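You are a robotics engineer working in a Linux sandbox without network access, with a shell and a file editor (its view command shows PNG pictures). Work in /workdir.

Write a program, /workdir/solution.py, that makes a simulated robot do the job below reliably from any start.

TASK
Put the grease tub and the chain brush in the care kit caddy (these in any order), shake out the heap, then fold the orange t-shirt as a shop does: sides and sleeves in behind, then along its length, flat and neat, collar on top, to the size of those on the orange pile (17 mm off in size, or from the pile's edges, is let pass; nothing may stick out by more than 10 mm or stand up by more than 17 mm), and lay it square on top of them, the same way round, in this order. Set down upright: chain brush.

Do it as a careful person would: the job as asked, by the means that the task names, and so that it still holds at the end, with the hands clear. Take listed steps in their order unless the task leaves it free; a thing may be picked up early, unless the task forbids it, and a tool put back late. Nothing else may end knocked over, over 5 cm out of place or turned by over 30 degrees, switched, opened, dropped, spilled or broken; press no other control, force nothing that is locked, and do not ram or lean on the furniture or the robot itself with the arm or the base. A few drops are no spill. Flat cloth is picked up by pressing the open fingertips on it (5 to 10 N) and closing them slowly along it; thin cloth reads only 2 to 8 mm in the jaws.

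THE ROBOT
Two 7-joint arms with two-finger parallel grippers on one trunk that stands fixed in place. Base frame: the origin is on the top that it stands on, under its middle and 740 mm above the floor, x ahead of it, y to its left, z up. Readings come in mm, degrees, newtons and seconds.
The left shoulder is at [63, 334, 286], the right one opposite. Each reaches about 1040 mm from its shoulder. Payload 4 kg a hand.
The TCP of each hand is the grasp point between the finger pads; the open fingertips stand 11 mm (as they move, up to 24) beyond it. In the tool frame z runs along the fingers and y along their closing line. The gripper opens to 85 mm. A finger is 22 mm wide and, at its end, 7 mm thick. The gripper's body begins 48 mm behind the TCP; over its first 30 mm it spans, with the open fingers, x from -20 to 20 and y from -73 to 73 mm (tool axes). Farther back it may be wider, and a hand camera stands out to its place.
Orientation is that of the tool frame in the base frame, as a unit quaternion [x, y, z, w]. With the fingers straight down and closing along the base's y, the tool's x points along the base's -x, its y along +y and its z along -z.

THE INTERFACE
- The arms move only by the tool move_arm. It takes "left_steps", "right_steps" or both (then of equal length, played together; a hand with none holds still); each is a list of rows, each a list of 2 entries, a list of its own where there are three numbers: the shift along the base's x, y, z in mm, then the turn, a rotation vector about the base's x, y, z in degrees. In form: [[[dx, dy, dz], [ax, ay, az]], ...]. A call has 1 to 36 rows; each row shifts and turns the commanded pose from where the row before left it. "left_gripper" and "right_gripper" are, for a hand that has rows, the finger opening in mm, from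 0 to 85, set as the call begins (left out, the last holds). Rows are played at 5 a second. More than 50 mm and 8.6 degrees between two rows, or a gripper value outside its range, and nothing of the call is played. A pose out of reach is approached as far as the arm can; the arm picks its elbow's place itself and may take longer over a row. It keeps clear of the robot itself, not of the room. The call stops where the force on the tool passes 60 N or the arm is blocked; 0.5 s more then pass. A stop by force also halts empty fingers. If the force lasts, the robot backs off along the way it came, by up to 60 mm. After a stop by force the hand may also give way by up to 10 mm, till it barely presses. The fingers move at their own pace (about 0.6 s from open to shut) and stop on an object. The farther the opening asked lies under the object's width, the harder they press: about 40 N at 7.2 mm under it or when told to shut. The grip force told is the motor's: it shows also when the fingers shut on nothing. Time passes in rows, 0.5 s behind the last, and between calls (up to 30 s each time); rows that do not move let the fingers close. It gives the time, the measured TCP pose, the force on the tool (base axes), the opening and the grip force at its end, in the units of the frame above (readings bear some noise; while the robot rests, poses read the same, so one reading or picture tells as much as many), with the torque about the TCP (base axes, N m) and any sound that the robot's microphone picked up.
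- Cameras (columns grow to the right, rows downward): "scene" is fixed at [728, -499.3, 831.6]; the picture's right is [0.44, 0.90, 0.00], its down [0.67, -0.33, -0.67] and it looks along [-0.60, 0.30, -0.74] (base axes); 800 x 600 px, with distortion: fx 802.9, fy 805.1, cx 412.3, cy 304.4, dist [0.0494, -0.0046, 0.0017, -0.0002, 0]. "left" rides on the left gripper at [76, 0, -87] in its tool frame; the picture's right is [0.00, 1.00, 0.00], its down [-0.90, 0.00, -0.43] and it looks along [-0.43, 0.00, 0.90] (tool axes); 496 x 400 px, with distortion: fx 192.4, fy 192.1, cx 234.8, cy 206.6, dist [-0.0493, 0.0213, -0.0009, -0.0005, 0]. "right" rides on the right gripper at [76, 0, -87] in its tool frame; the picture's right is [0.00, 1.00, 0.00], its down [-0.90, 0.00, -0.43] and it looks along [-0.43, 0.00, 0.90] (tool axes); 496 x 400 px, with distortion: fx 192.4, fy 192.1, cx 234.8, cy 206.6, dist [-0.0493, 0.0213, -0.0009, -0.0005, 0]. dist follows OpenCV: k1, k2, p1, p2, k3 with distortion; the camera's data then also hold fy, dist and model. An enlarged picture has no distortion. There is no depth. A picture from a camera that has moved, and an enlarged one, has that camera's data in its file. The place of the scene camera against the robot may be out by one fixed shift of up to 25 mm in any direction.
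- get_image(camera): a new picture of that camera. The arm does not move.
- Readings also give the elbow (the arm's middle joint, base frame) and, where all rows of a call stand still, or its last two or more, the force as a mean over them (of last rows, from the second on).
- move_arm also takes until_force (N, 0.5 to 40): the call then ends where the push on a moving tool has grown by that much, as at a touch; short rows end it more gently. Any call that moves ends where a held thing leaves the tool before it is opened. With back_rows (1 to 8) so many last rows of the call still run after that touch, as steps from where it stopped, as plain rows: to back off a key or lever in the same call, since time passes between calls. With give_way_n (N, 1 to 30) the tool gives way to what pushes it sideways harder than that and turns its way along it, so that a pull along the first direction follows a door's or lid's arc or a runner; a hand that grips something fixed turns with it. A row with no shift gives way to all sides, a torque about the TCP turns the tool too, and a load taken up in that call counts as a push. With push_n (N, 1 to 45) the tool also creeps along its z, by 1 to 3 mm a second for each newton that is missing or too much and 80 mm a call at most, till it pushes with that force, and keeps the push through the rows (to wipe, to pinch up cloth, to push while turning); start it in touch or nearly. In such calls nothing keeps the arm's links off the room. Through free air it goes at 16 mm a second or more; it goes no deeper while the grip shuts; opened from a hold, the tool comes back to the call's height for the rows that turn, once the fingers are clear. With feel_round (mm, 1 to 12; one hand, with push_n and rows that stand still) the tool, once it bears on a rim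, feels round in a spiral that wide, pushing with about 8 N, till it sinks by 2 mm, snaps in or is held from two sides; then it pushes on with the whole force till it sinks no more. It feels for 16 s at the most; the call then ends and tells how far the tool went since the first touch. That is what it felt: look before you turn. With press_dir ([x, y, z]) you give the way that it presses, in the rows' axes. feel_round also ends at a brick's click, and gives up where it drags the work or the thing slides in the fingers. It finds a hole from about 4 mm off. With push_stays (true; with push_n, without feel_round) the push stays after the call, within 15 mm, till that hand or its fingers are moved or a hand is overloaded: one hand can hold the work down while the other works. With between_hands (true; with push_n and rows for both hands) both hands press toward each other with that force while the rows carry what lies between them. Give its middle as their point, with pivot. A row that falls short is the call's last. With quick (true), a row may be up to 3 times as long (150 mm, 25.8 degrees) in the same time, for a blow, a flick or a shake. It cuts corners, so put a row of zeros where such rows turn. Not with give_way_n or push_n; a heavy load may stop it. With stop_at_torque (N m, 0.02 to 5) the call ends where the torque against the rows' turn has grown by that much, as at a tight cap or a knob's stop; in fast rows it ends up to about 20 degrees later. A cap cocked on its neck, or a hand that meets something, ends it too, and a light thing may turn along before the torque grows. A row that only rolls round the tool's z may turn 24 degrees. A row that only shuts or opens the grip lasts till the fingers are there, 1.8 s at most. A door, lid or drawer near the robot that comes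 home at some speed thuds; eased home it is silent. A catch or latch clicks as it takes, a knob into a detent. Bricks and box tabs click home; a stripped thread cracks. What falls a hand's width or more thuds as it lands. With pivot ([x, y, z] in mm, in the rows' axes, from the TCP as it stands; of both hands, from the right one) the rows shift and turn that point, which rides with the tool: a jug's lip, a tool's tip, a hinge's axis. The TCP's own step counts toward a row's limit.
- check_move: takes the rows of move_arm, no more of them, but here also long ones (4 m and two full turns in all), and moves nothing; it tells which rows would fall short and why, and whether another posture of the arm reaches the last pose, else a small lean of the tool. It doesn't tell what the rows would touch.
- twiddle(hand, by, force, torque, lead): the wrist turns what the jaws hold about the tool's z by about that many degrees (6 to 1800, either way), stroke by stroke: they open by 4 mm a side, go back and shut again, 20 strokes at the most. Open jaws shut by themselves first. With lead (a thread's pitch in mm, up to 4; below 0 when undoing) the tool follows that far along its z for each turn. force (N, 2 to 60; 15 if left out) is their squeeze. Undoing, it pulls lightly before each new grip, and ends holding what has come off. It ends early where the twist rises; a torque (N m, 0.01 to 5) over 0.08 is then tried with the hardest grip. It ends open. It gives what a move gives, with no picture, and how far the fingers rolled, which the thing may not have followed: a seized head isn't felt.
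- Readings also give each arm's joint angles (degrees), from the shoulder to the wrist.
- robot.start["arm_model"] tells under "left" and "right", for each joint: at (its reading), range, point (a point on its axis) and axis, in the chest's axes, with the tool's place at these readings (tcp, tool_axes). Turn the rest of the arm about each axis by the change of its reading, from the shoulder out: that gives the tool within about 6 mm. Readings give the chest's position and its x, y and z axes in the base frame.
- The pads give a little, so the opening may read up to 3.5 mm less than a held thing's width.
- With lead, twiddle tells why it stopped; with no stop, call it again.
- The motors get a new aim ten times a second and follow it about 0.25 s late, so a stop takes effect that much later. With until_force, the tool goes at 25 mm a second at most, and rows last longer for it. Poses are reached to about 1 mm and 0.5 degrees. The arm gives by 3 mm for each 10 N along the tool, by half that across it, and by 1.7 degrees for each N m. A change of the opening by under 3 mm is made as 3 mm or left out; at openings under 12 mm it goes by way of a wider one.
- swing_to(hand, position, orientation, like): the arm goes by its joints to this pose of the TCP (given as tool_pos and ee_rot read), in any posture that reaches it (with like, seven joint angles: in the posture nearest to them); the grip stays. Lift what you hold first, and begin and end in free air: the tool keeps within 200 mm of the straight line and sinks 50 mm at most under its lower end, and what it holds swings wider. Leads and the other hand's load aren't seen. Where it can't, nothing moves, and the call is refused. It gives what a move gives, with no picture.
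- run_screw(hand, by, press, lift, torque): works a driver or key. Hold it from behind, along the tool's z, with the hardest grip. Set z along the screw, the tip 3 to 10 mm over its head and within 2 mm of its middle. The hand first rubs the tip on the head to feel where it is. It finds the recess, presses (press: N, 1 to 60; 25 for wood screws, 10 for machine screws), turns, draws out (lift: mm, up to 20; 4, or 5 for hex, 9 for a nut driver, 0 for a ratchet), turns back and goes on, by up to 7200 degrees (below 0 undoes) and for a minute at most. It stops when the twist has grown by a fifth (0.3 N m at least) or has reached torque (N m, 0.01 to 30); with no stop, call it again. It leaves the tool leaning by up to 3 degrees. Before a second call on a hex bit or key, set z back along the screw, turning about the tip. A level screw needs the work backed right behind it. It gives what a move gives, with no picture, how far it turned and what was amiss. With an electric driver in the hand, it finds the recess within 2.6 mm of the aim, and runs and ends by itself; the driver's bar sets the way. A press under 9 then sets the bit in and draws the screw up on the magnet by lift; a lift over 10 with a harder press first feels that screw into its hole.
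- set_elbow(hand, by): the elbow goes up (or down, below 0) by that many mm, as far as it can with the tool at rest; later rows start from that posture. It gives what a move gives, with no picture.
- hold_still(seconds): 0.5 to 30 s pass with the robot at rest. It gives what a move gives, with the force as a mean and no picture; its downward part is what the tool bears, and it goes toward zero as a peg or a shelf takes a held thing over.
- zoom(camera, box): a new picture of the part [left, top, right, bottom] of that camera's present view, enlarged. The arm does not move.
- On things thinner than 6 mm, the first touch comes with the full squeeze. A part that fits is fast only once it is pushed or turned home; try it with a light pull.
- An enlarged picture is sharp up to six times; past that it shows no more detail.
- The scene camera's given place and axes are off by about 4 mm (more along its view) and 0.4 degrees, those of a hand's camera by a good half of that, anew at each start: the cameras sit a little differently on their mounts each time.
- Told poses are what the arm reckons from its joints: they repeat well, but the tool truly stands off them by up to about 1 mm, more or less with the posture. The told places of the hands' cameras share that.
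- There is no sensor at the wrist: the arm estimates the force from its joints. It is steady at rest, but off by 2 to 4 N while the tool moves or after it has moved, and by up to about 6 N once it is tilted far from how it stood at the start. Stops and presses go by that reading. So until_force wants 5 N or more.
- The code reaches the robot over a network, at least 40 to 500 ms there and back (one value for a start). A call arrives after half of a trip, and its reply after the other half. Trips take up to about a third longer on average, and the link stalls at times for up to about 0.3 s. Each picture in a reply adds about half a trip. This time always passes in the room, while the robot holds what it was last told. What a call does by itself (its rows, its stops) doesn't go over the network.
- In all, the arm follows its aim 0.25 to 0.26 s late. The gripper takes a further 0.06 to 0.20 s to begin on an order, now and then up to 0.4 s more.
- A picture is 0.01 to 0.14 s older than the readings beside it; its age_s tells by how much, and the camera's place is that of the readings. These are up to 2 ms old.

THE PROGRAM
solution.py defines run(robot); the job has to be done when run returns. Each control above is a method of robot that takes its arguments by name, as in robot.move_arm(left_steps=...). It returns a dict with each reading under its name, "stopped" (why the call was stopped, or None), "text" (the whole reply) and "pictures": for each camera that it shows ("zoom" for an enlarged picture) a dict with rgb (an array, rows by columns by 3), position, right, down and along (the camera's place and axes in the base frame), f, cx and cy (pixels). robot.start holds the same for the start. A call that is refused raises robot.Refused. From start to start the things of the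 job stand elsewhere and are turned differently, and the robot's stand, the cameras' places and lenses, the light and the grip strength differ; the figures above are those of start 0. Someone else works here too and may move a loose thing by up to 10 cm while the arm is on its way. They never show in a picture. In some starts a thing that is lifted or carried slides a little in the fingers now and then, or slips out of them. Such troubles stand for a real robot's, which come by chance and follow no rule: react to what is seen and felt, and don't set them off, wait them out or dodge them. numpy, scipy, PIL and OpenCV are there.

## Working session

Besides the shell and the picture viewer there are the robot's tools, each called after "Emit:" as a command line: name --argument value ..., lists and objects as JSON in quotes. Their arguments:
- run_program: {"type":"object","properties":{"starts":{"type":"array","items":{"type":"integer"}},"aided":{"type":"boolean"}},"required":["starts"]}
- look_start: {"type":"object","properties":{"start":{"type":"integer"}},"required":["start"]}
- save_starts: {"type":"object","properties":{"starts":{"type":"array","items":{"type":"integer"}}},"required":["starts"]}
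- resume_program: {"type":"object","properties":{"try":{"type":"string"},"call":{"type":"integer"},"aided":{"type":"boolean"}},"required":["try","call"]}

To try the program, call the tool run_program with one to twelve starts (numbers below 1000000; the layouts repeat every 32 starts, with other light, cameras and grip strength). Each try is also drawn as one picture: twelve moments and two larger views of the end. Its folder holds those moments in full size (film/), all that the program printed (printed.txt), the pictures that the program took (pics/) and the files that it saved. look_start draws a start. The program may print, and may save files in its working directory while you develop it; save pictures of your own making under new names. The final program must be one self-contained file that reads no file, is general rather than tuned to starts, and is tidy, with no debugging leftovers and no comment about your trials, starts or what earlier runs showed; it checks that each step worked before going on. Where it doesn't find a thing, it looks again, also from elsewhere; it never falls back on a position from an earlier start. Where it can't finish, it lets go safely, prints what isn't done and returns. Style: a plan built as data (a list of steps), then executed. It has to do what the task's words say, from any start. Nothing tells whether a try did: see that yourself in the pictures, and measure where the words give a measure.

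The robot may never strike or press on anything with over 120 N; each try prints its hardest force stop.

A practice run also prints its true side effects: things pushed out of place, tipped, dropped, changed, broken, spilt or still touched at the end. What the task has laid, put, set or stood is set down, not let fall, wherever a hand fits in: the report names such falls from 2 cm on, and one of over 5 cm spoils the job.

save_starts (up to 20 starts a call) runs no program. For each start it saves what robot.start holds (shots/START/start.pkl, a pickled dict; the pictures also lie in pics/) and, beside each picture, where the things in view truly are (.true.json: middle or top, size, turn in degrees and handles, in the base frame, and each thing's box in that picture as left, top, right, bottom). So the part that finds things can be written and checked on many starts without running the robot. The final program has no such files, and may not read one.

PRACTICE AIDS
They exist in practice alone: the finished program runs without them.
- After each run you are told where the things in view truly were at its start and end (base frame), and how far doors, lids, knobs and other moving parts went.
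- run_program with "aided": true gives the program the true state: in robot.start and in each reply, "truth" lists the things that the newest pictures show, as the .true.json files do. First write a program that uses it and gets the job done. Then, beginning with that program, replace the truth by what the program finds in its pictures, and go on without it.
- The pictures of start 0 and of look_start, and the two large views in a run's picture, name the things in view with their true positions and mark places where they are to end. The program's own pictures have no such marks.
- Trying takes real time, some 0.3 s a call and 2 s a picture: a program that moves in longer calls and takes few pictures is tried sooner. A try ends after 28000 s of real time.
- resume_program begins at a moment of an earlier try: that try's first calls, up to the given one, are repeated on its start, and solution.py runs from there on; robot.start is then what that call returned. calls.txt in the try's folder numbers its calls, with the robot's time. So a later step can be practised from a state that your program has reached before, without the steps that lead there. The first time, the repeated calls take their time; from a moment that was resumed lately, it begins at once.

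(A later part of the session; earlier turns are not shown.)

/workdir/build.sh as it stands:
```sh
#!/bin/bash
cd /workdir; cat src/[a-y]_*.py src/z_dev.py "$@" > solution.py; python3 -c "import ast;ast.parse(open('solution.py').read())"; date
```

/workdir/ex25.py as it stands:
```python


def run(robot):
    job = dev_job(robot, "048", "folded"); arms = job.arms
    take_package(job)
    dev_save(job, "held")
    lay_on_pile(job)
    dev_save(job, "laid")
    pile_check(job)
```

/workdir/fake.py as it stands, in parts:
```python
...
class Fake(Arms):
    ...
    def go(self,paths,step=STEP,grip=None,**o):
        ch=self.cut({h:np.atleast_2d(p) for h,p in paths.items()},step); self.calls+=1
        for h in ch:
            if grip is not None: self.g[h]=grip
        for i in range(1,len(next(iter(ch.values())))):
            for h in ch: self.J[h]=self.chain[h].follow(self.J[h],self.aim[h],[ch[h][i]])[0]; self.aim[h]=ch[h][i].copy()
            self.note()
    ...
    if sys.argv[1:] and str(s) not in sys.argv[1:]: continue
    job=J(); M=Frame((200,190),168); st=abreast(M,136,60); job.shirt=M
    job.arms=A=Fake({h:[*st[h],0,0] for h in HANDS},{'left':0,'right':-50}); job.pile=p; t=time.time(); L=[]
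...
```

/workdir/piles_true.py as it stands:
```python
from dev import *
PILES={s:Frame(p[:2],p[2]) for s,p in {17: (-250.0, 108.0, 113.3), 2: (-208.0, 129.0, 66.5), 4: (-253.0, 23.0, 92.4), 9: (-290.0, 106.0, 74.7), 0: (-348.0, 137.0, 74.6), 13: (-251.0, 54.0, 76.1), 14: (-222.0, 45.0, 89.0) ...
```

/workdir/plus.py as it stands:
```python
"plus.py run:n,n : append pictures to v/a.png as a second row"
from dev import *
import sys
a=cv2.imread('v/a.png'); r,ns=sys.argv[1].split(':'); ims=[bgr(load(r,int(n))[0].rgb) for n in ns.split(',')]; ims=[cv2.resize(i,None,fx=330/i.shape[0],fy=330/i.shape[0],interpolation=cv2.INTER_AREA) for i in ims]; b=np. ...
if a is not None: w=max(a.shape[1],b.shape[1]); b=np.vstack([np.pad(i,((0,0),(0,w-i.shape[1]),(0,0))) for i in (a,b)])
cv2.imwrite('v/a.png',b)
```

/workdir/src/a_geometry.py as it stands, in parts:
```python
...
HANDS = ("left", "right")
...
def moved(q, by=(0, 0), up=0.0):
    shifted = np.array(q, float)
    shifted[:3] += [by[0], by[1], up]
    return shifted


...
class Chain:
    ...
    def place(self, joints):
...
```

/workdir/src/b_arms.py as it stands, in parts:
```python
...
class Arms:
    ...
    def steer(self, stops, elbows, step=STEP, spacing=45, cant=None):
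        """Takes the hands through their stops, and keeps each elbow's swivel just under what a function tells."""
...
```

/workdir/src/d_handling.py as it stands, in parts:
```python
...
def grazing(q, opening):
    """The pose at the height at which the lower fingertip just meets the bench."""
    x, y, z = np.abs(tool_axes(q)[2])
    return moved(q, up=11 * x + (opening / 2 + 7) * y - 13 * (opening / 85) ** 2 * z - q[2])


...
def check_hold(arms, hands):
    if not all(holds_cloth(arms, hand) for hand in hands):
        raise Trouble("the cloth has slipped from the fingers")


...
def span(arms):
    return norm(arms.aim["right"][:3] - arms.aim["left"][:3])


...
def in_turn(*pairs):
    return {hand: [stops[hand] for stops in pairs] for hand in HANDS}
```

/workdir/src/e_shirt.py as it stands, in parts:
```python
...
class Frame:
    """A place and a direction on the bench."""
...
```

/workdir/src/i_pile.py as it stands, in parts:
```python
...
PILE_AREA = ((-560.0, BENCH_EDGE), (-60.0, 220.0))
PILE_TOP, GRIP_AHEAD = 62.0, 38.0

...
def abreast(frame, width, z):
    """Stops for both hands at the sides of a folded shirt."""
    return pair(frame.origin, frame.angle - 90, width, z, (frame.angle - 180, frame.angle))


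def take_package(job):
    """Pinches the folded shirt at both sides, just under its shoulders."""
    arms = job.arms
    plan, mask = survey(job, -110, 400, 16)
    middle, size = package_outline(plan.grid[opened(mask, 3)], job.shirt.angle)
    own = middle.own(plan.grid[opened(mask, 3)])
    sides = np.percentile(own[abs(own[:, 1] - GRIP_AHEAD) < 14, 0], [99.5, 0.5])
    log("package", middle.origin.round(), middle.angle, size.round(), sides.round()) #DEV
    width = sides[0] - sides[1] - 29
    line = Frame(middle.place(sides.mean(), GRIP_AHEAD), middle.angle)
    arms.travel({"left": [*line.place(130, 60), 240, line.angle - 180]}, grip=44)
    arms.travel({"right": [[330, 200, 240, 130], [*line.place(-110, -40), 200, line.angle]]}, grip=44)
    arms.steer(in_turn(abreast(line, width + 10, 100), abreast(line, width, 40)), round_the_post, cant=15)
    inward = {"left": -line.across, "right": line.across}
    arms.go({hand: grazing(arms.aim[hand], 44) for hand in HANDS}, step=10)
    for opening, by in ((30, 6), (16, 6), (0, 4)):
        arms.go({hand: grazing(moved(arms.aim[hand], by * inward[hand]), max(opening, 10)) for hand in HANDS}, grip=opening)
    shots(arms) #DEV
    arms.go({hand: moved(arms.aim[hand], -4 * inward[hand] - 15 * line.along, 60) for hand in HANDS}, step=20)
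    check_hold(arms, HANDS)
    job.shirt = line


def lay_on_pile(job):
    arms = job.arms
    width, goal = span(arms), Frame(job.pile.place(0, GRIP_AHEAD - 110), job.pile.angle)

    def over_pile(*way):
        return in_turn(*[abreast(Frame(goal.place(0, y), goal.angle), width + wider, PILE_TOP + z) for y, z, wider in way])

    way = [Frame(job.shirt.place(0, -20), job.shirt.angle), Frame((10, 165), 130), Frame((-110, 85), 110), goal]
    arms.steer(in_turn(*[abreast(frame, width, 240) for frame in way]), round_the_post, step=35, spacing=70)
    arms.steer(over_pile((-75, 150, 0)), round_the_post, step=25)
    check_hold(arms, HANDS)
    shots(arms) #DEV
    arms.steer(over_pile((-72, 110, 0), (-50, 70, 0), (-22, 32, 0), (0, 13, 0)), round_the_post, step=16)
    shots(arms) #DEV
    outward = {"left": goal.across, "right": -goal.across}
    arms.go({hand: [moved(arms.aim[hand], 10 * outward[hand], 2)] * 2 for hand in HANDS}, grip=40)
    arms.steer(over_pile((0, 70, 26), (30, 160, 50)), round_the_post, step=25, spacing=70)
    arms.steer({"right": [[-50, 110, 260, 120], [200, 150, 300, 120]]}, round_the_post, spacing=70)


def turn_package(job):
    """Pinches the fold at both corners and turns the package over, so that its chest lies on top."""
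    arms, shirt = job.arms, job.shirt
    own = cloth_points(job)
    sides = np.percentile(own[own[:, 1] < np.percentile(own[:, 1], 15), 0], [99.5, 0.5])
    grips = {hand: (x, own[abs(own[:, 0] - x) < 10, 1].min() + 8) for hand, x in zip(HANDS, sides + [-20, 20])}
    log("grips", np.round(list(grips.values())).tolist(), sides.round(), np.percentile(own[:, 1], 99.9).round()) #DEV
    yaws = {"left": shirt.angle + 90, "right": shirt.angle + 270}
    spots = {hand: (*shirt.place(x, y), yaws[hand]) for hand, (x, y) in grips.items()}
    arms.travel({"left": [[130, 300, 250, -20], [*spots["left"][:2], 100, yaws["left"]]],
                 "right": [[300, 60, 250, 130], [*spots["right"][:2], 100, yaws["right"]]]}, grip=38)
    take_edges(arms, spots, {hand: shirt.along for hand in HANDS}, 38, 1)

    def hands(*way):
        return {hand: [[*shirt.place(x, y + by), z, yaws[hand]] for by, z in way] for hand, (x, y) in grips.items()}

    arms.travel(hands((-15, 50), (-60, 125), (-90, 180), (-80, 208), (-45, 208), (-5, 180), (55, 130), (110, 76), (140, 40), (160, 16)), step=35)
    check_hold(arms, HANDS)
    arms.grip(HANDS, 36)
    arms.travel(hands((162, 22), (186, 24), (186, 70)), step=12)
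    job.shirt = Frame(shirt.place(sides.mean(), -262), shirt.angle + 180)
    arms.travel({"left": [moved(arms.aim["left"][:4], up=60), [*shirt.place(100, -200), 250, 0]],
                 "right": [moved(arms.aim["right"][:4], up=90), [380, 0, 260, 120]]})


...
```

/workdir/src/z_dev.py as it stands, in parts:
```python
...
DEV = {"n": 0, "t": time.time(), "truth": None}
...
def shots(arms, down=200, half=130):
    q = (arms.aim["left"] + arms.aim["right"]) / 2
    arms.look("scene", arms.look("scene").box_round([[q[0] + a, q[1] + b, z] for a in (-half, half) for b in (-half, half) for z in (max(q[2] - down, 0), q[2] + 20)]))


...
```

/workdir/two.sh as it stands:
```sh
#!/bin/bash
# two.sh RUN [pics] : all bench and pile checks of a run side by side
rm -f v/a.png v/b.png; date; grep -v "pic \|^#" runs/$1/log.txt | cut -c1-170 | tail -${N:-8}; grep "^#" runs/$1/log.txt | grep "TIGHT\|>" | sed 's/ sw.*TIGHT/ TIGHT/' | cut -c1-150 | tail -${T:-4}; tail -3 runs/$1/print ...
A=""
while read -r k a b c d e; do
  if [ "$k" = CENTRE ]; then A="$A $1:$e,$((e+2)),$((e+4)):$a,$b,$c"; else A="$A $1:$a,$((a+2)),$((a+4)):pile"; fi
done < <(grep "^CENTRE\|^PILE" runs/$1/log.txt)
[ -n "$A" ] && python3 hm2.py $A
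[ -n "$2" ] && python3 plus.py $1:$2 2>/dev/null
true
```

View /workdir/v/a.png

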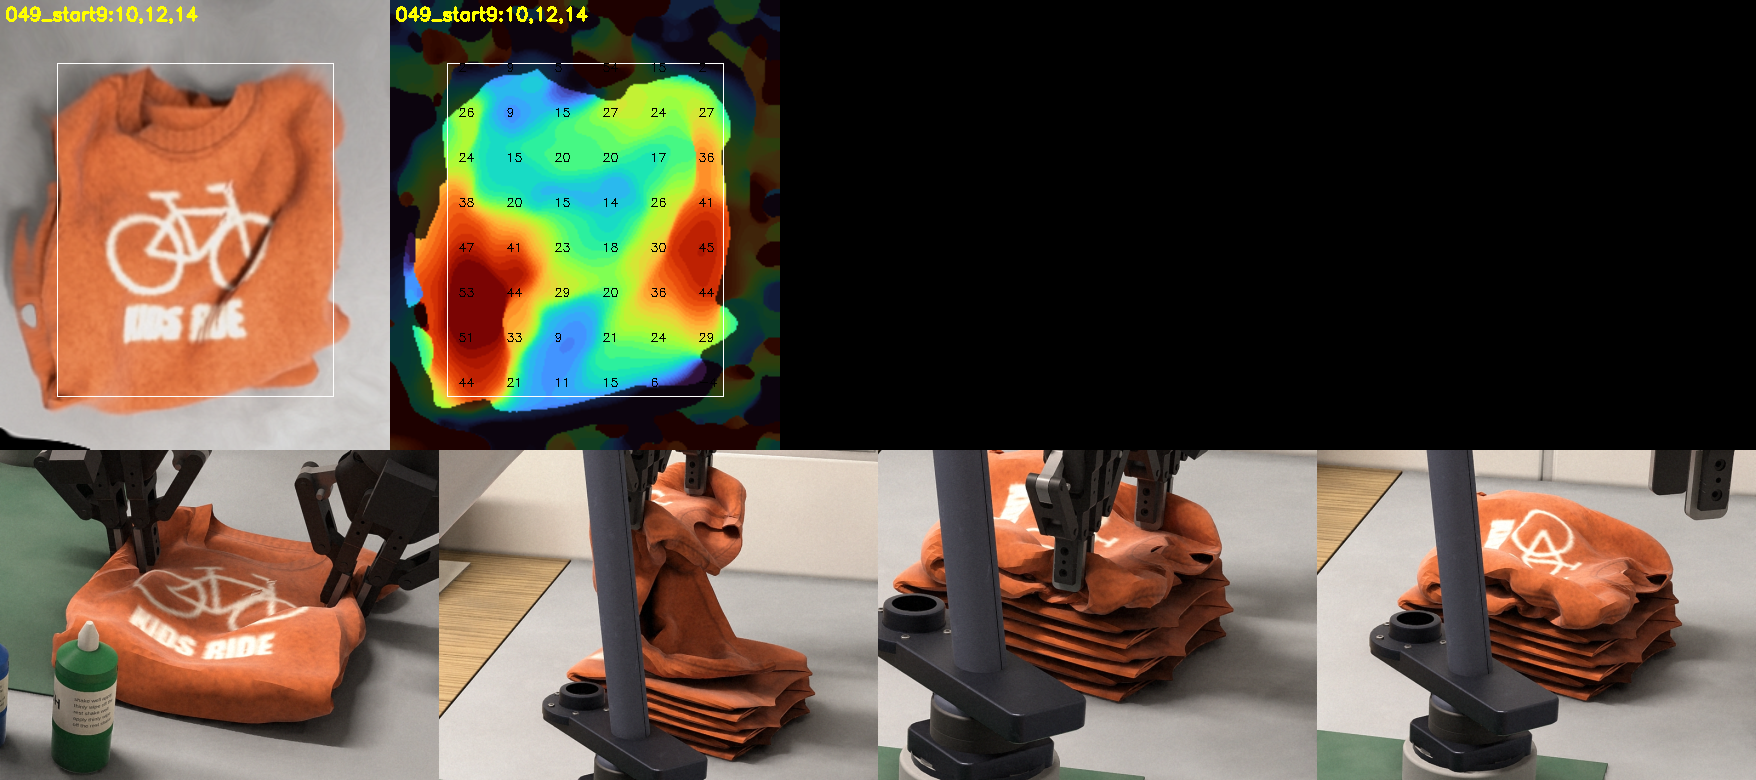

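```bash
cd /workdir && python3 - <<'EOF'
s=open('src/i_pile.py').read()
s=s.replace("GRIP_AHEAD = 62.0, 38.0","GRIP_AHEAD, TROUGH = 62.0, 14.0, 100.0").replace("sides[1] - 29","sides[1] - 37").replace("grip=44","grip=52").replace("grazing(arms.aim[hand], 44)","grazing(arms.aim[hand], 52)").replace("((30, 6), (16, 6), (0, 4))","((40, 5), (28, 5), (15, 6), (0, 3))")
s=s.replace("""    arms.go({hand: moved(arms.aim[hand], -4 * inward[hand] - 15 * line.along, 60) for hand in HANDS}, step=20)
    check_hold(arms, HANDS)
    job.shirt = line""","""    job.width = span(arms)
    arms.steer(in_turn(abreast(line, TROUGH + 10, 35), abreast(line, TROUGH, 80)), round_the_post, step=16)
    check_hold(arms, HANDS)
    job.shirt = line""")
a=s.index("def lay_on_pile("); b=s.index("def turn_package(")
s=s[:a]+'''def lay_on_pile(job):
    arms = job.arms
    width, goal = job.width, Frame(job.pile.place(0, GRIP_AHEAD - 110), job.pile.angle)

    def over_pile(*way):
        return in_turn(*[abreast(Frame(goal.place(0, y), goal.angle), apart, PILE_TOP + z) for y, z, apart in way])

    way = [job.shirt, Frame((10, 165), 130), Frame((-110, 85), 110), goal]
    arms.steer(in_turn(*[abreast(frame, TROUGH, z) for frame, z in zip(way, (220, 230, 220, 170))]), round_the_post, step=35, spacing=70)
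    check_hold(arms, HANDS)
    shots(arms) #DEV
    arms.steer(over_pile((0, 55, TROUGH), (0, 32, (TROUGH + width) / 2 + 8), (0, 12, width + 10)), round_the_post, step=16)
    shots(arms) #DEV
    outward = {"left": goal.across, "right": -goal.across}
    arms.go({hand: [moved(arms.aim[hand], 10 * outward[hand], 2)] * 2 for hand in HANDS}, grip=44)
    arms.steer(over_pile((0, 70, width + 36), (30, 160, width + 50)), round_the_post, step=25, spacing=70)
    arms.steer({"right": [[-50, 110, 260, 120], [200, 150, 300, 120]]}, round_the_post, spacing=70)


'''+s[b:]
open('src/i_pile.py','w').write(s)
s=open('fake.py').read()
s=s.replace("job.shirt=M","job.shirt=M; job.width=130").replace("st=abreast(M,136,60)","st=abreast(M,130,60)")
open('fake.py','w').write(s)
EOF
./build.sh states_.py ex25.py;  timeout 500 python3 fake.py 17 9 0 8 14 18 4 2>&1 | cut -c1-330
```

```text
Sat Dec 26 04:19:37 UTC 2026
4 [-249.  -84.] 92 26 0.9s [[[-29, 7], [-2, -4]], [[-13, 3], [-2, -4]]] {'l.otherarm':(6,[186,126,60,-12,0,0],10),'r.otherarm':(6,[214,254,60,168,0,0],-50)}
14 [-224.  -62.] 89 23 0.8s [[[-26, 15], [4, -7]], [[-11, 7], [-2, -3]]] {'l.otherarm':(6,[186,126,60,-12,0,0],10),'r.otherarm':(6,[214,254,60,168,0,0],-50),'r.post':(-1,[-144,-52,76,89,2,-3],-63)}
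8 [-218.  -49.] 66 25 0.8s [[[-18, 24], [-3, -7]], [[-11, 15], [-8, -1]]] {'l.otherarm':(6,[186,126,60,-12,0,0],10),'r.otherarm':(6,[214,254,60,168,0,0],-50),'r.post':(-7,[-140,-71,76,66,7,-4],-62)}
18 [-234.  -27.] 66 25 0.8s [[[-17, 24], [0, -4]], [[-8, 11], [0, -4]]] {'l.otherarm':(6,[186,126,60,-12,0,0],10),'r.otherarm':(6,[214,254,60,168,0,0],-50),'r.post':(4,[-157,-51,76,66,-2,-3],-64)}
9 [-318.    3.] 75 27 0.9s [[[-26, 15], [0, 0]], [[-11, 7], [0, 0]]] {'l.otherarm':(-10,[-260,47,195,-88,29,8],25),'r.otherarm':(-10,[-165,51,195,92,0,0],-50)}
17 [-208.   10.] 113 25 0.8s [[[-28, -12], [0, 0]], [[-12, -5], [0, 0]]] {'l.otherarm':(-23,[-258,0,170,-67,30,0],31),'r.otherarm':(-23,[-166,40,170,113,0,0],-57)}
0 [-376.   34.] 75 24 0.9s [[[-30, 0], [0, 0]], [[-13, 0], [0, 0]]] {'l.otherarm':(1,[-356,60,182,-97,29,-8],23),'r.otherarm':(1,[-260,49,182,83,0,0],-55)}
```

Emit:
resume_program --try "048_start9" --call 126 --aided true

```text
start 9: the program ran to its end; ended at 346 s after 58 calls; force stops 0; side effects: none; picture: runs/050_start9/film.png
truly, at the start (base frame, mm): grease tub middle [285.0, -294.0, 19.0], turned -27.0 degrees; care kit caddy top [304.0, -471.0, 4.0], turned -45.0 degrees; chain brush middle [216.0, -347.0, 18.0], turned -57.0 degrees; orange t-shirt middle [384.0, -10.0, 22.0], its own corners (two of the hem, then the upper outer ends) [[329.0, -1.0, 3.0], [391.0, -8.0, 2.0], [376.0, -80.0, 1.0], [412.0, 110.0, 2.0]], the middle of its top edge [442.0, -7.0, 2.0], 22% lying open; care kit caddy middle [334.0, -441.0, 11.0], turned -45.0 degrees; wash bottle middle [364.0, -206.0, 49.0], turned -45.0 degrees; yellow polishing cloth middle [517.0, -226.0, 16.0], its own corners [[541.0, -240.0, 1.0], [475.0,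 -301.0, 1.0], [583.0, -285.0, 48.0], [618.0, -148.0, 1.0]], 27% lying open; oil bottle middle [320.0, -250.0, 44.0], turned -45.0 degrees
truly, at the end (base frame, mm): grease tub middle [354.0, -462.0, 23.0], turned -27.0 degrees; care kit caddy top [304.0, -471.0, 4.0], turned -45.0 degrees; chain brush middle [270.0, -468.0, 22.0], turned -56.0 degrees; orange t-shirt middle [-222.0, 221.0, 81.0], its own corners (two of the hem, then the upper outer ends) [[-222.0, 299.0, 71.0], [-148.0, 197.0, 64.0], [-185.0, 243.0, 70.0], [-174.0, 272.0, 76.0]], the middle of its top edge [-125.0, 287.0, 64.0], 27% lying open; folded orange t-shirt middle [-222.0, 226.0, 52.0], turned -61.0 degrees; folded orange t-shirt middle [-210.0, 226.0, 31.0], turned -60.0 degrees; folded orange t-shirt middle [-220.0, 229.0, 10.0], turned -63.0 degrees; wash bottle middle [364.0, -206.0, 49.0], turned -45.0 degrees; oil bottle middle [320.0, -250.0, 44.0], turned -45.0 degrees
```

```bash
cd /workdir && ./two.sh 050_start9 4,6,8,16 2>&1 | grep -v elbow | tail -12; grep -o "gap [0-9.]*" runs/050_start9/log.txt | uniq | tr '\n' ' ' | sed 's/gap //g'
```

```text
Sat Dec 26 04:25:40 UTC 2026
resumed 048_start9 folded 126 266.0
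package [234. 182.] 170.91 [196. 230.] [ 103. -101.]
PILE 10
050_start9:10,12,14 1.7s pct 5,25,50,75,95,99.5 [ 6. 18. 26. 34. 47. 56.]
60.1 36.3 52.1 52.5 52.1 52.5 52.1 52.5 52.8 39.9 40.3 26.1 26.7 14.9 14.5 8.2 7.6 7.9 7.6 7.9 7.6 7.9 7.6 43.6 44.9 43.6 44.9 43.6 44.9 43.6 60.7 
```

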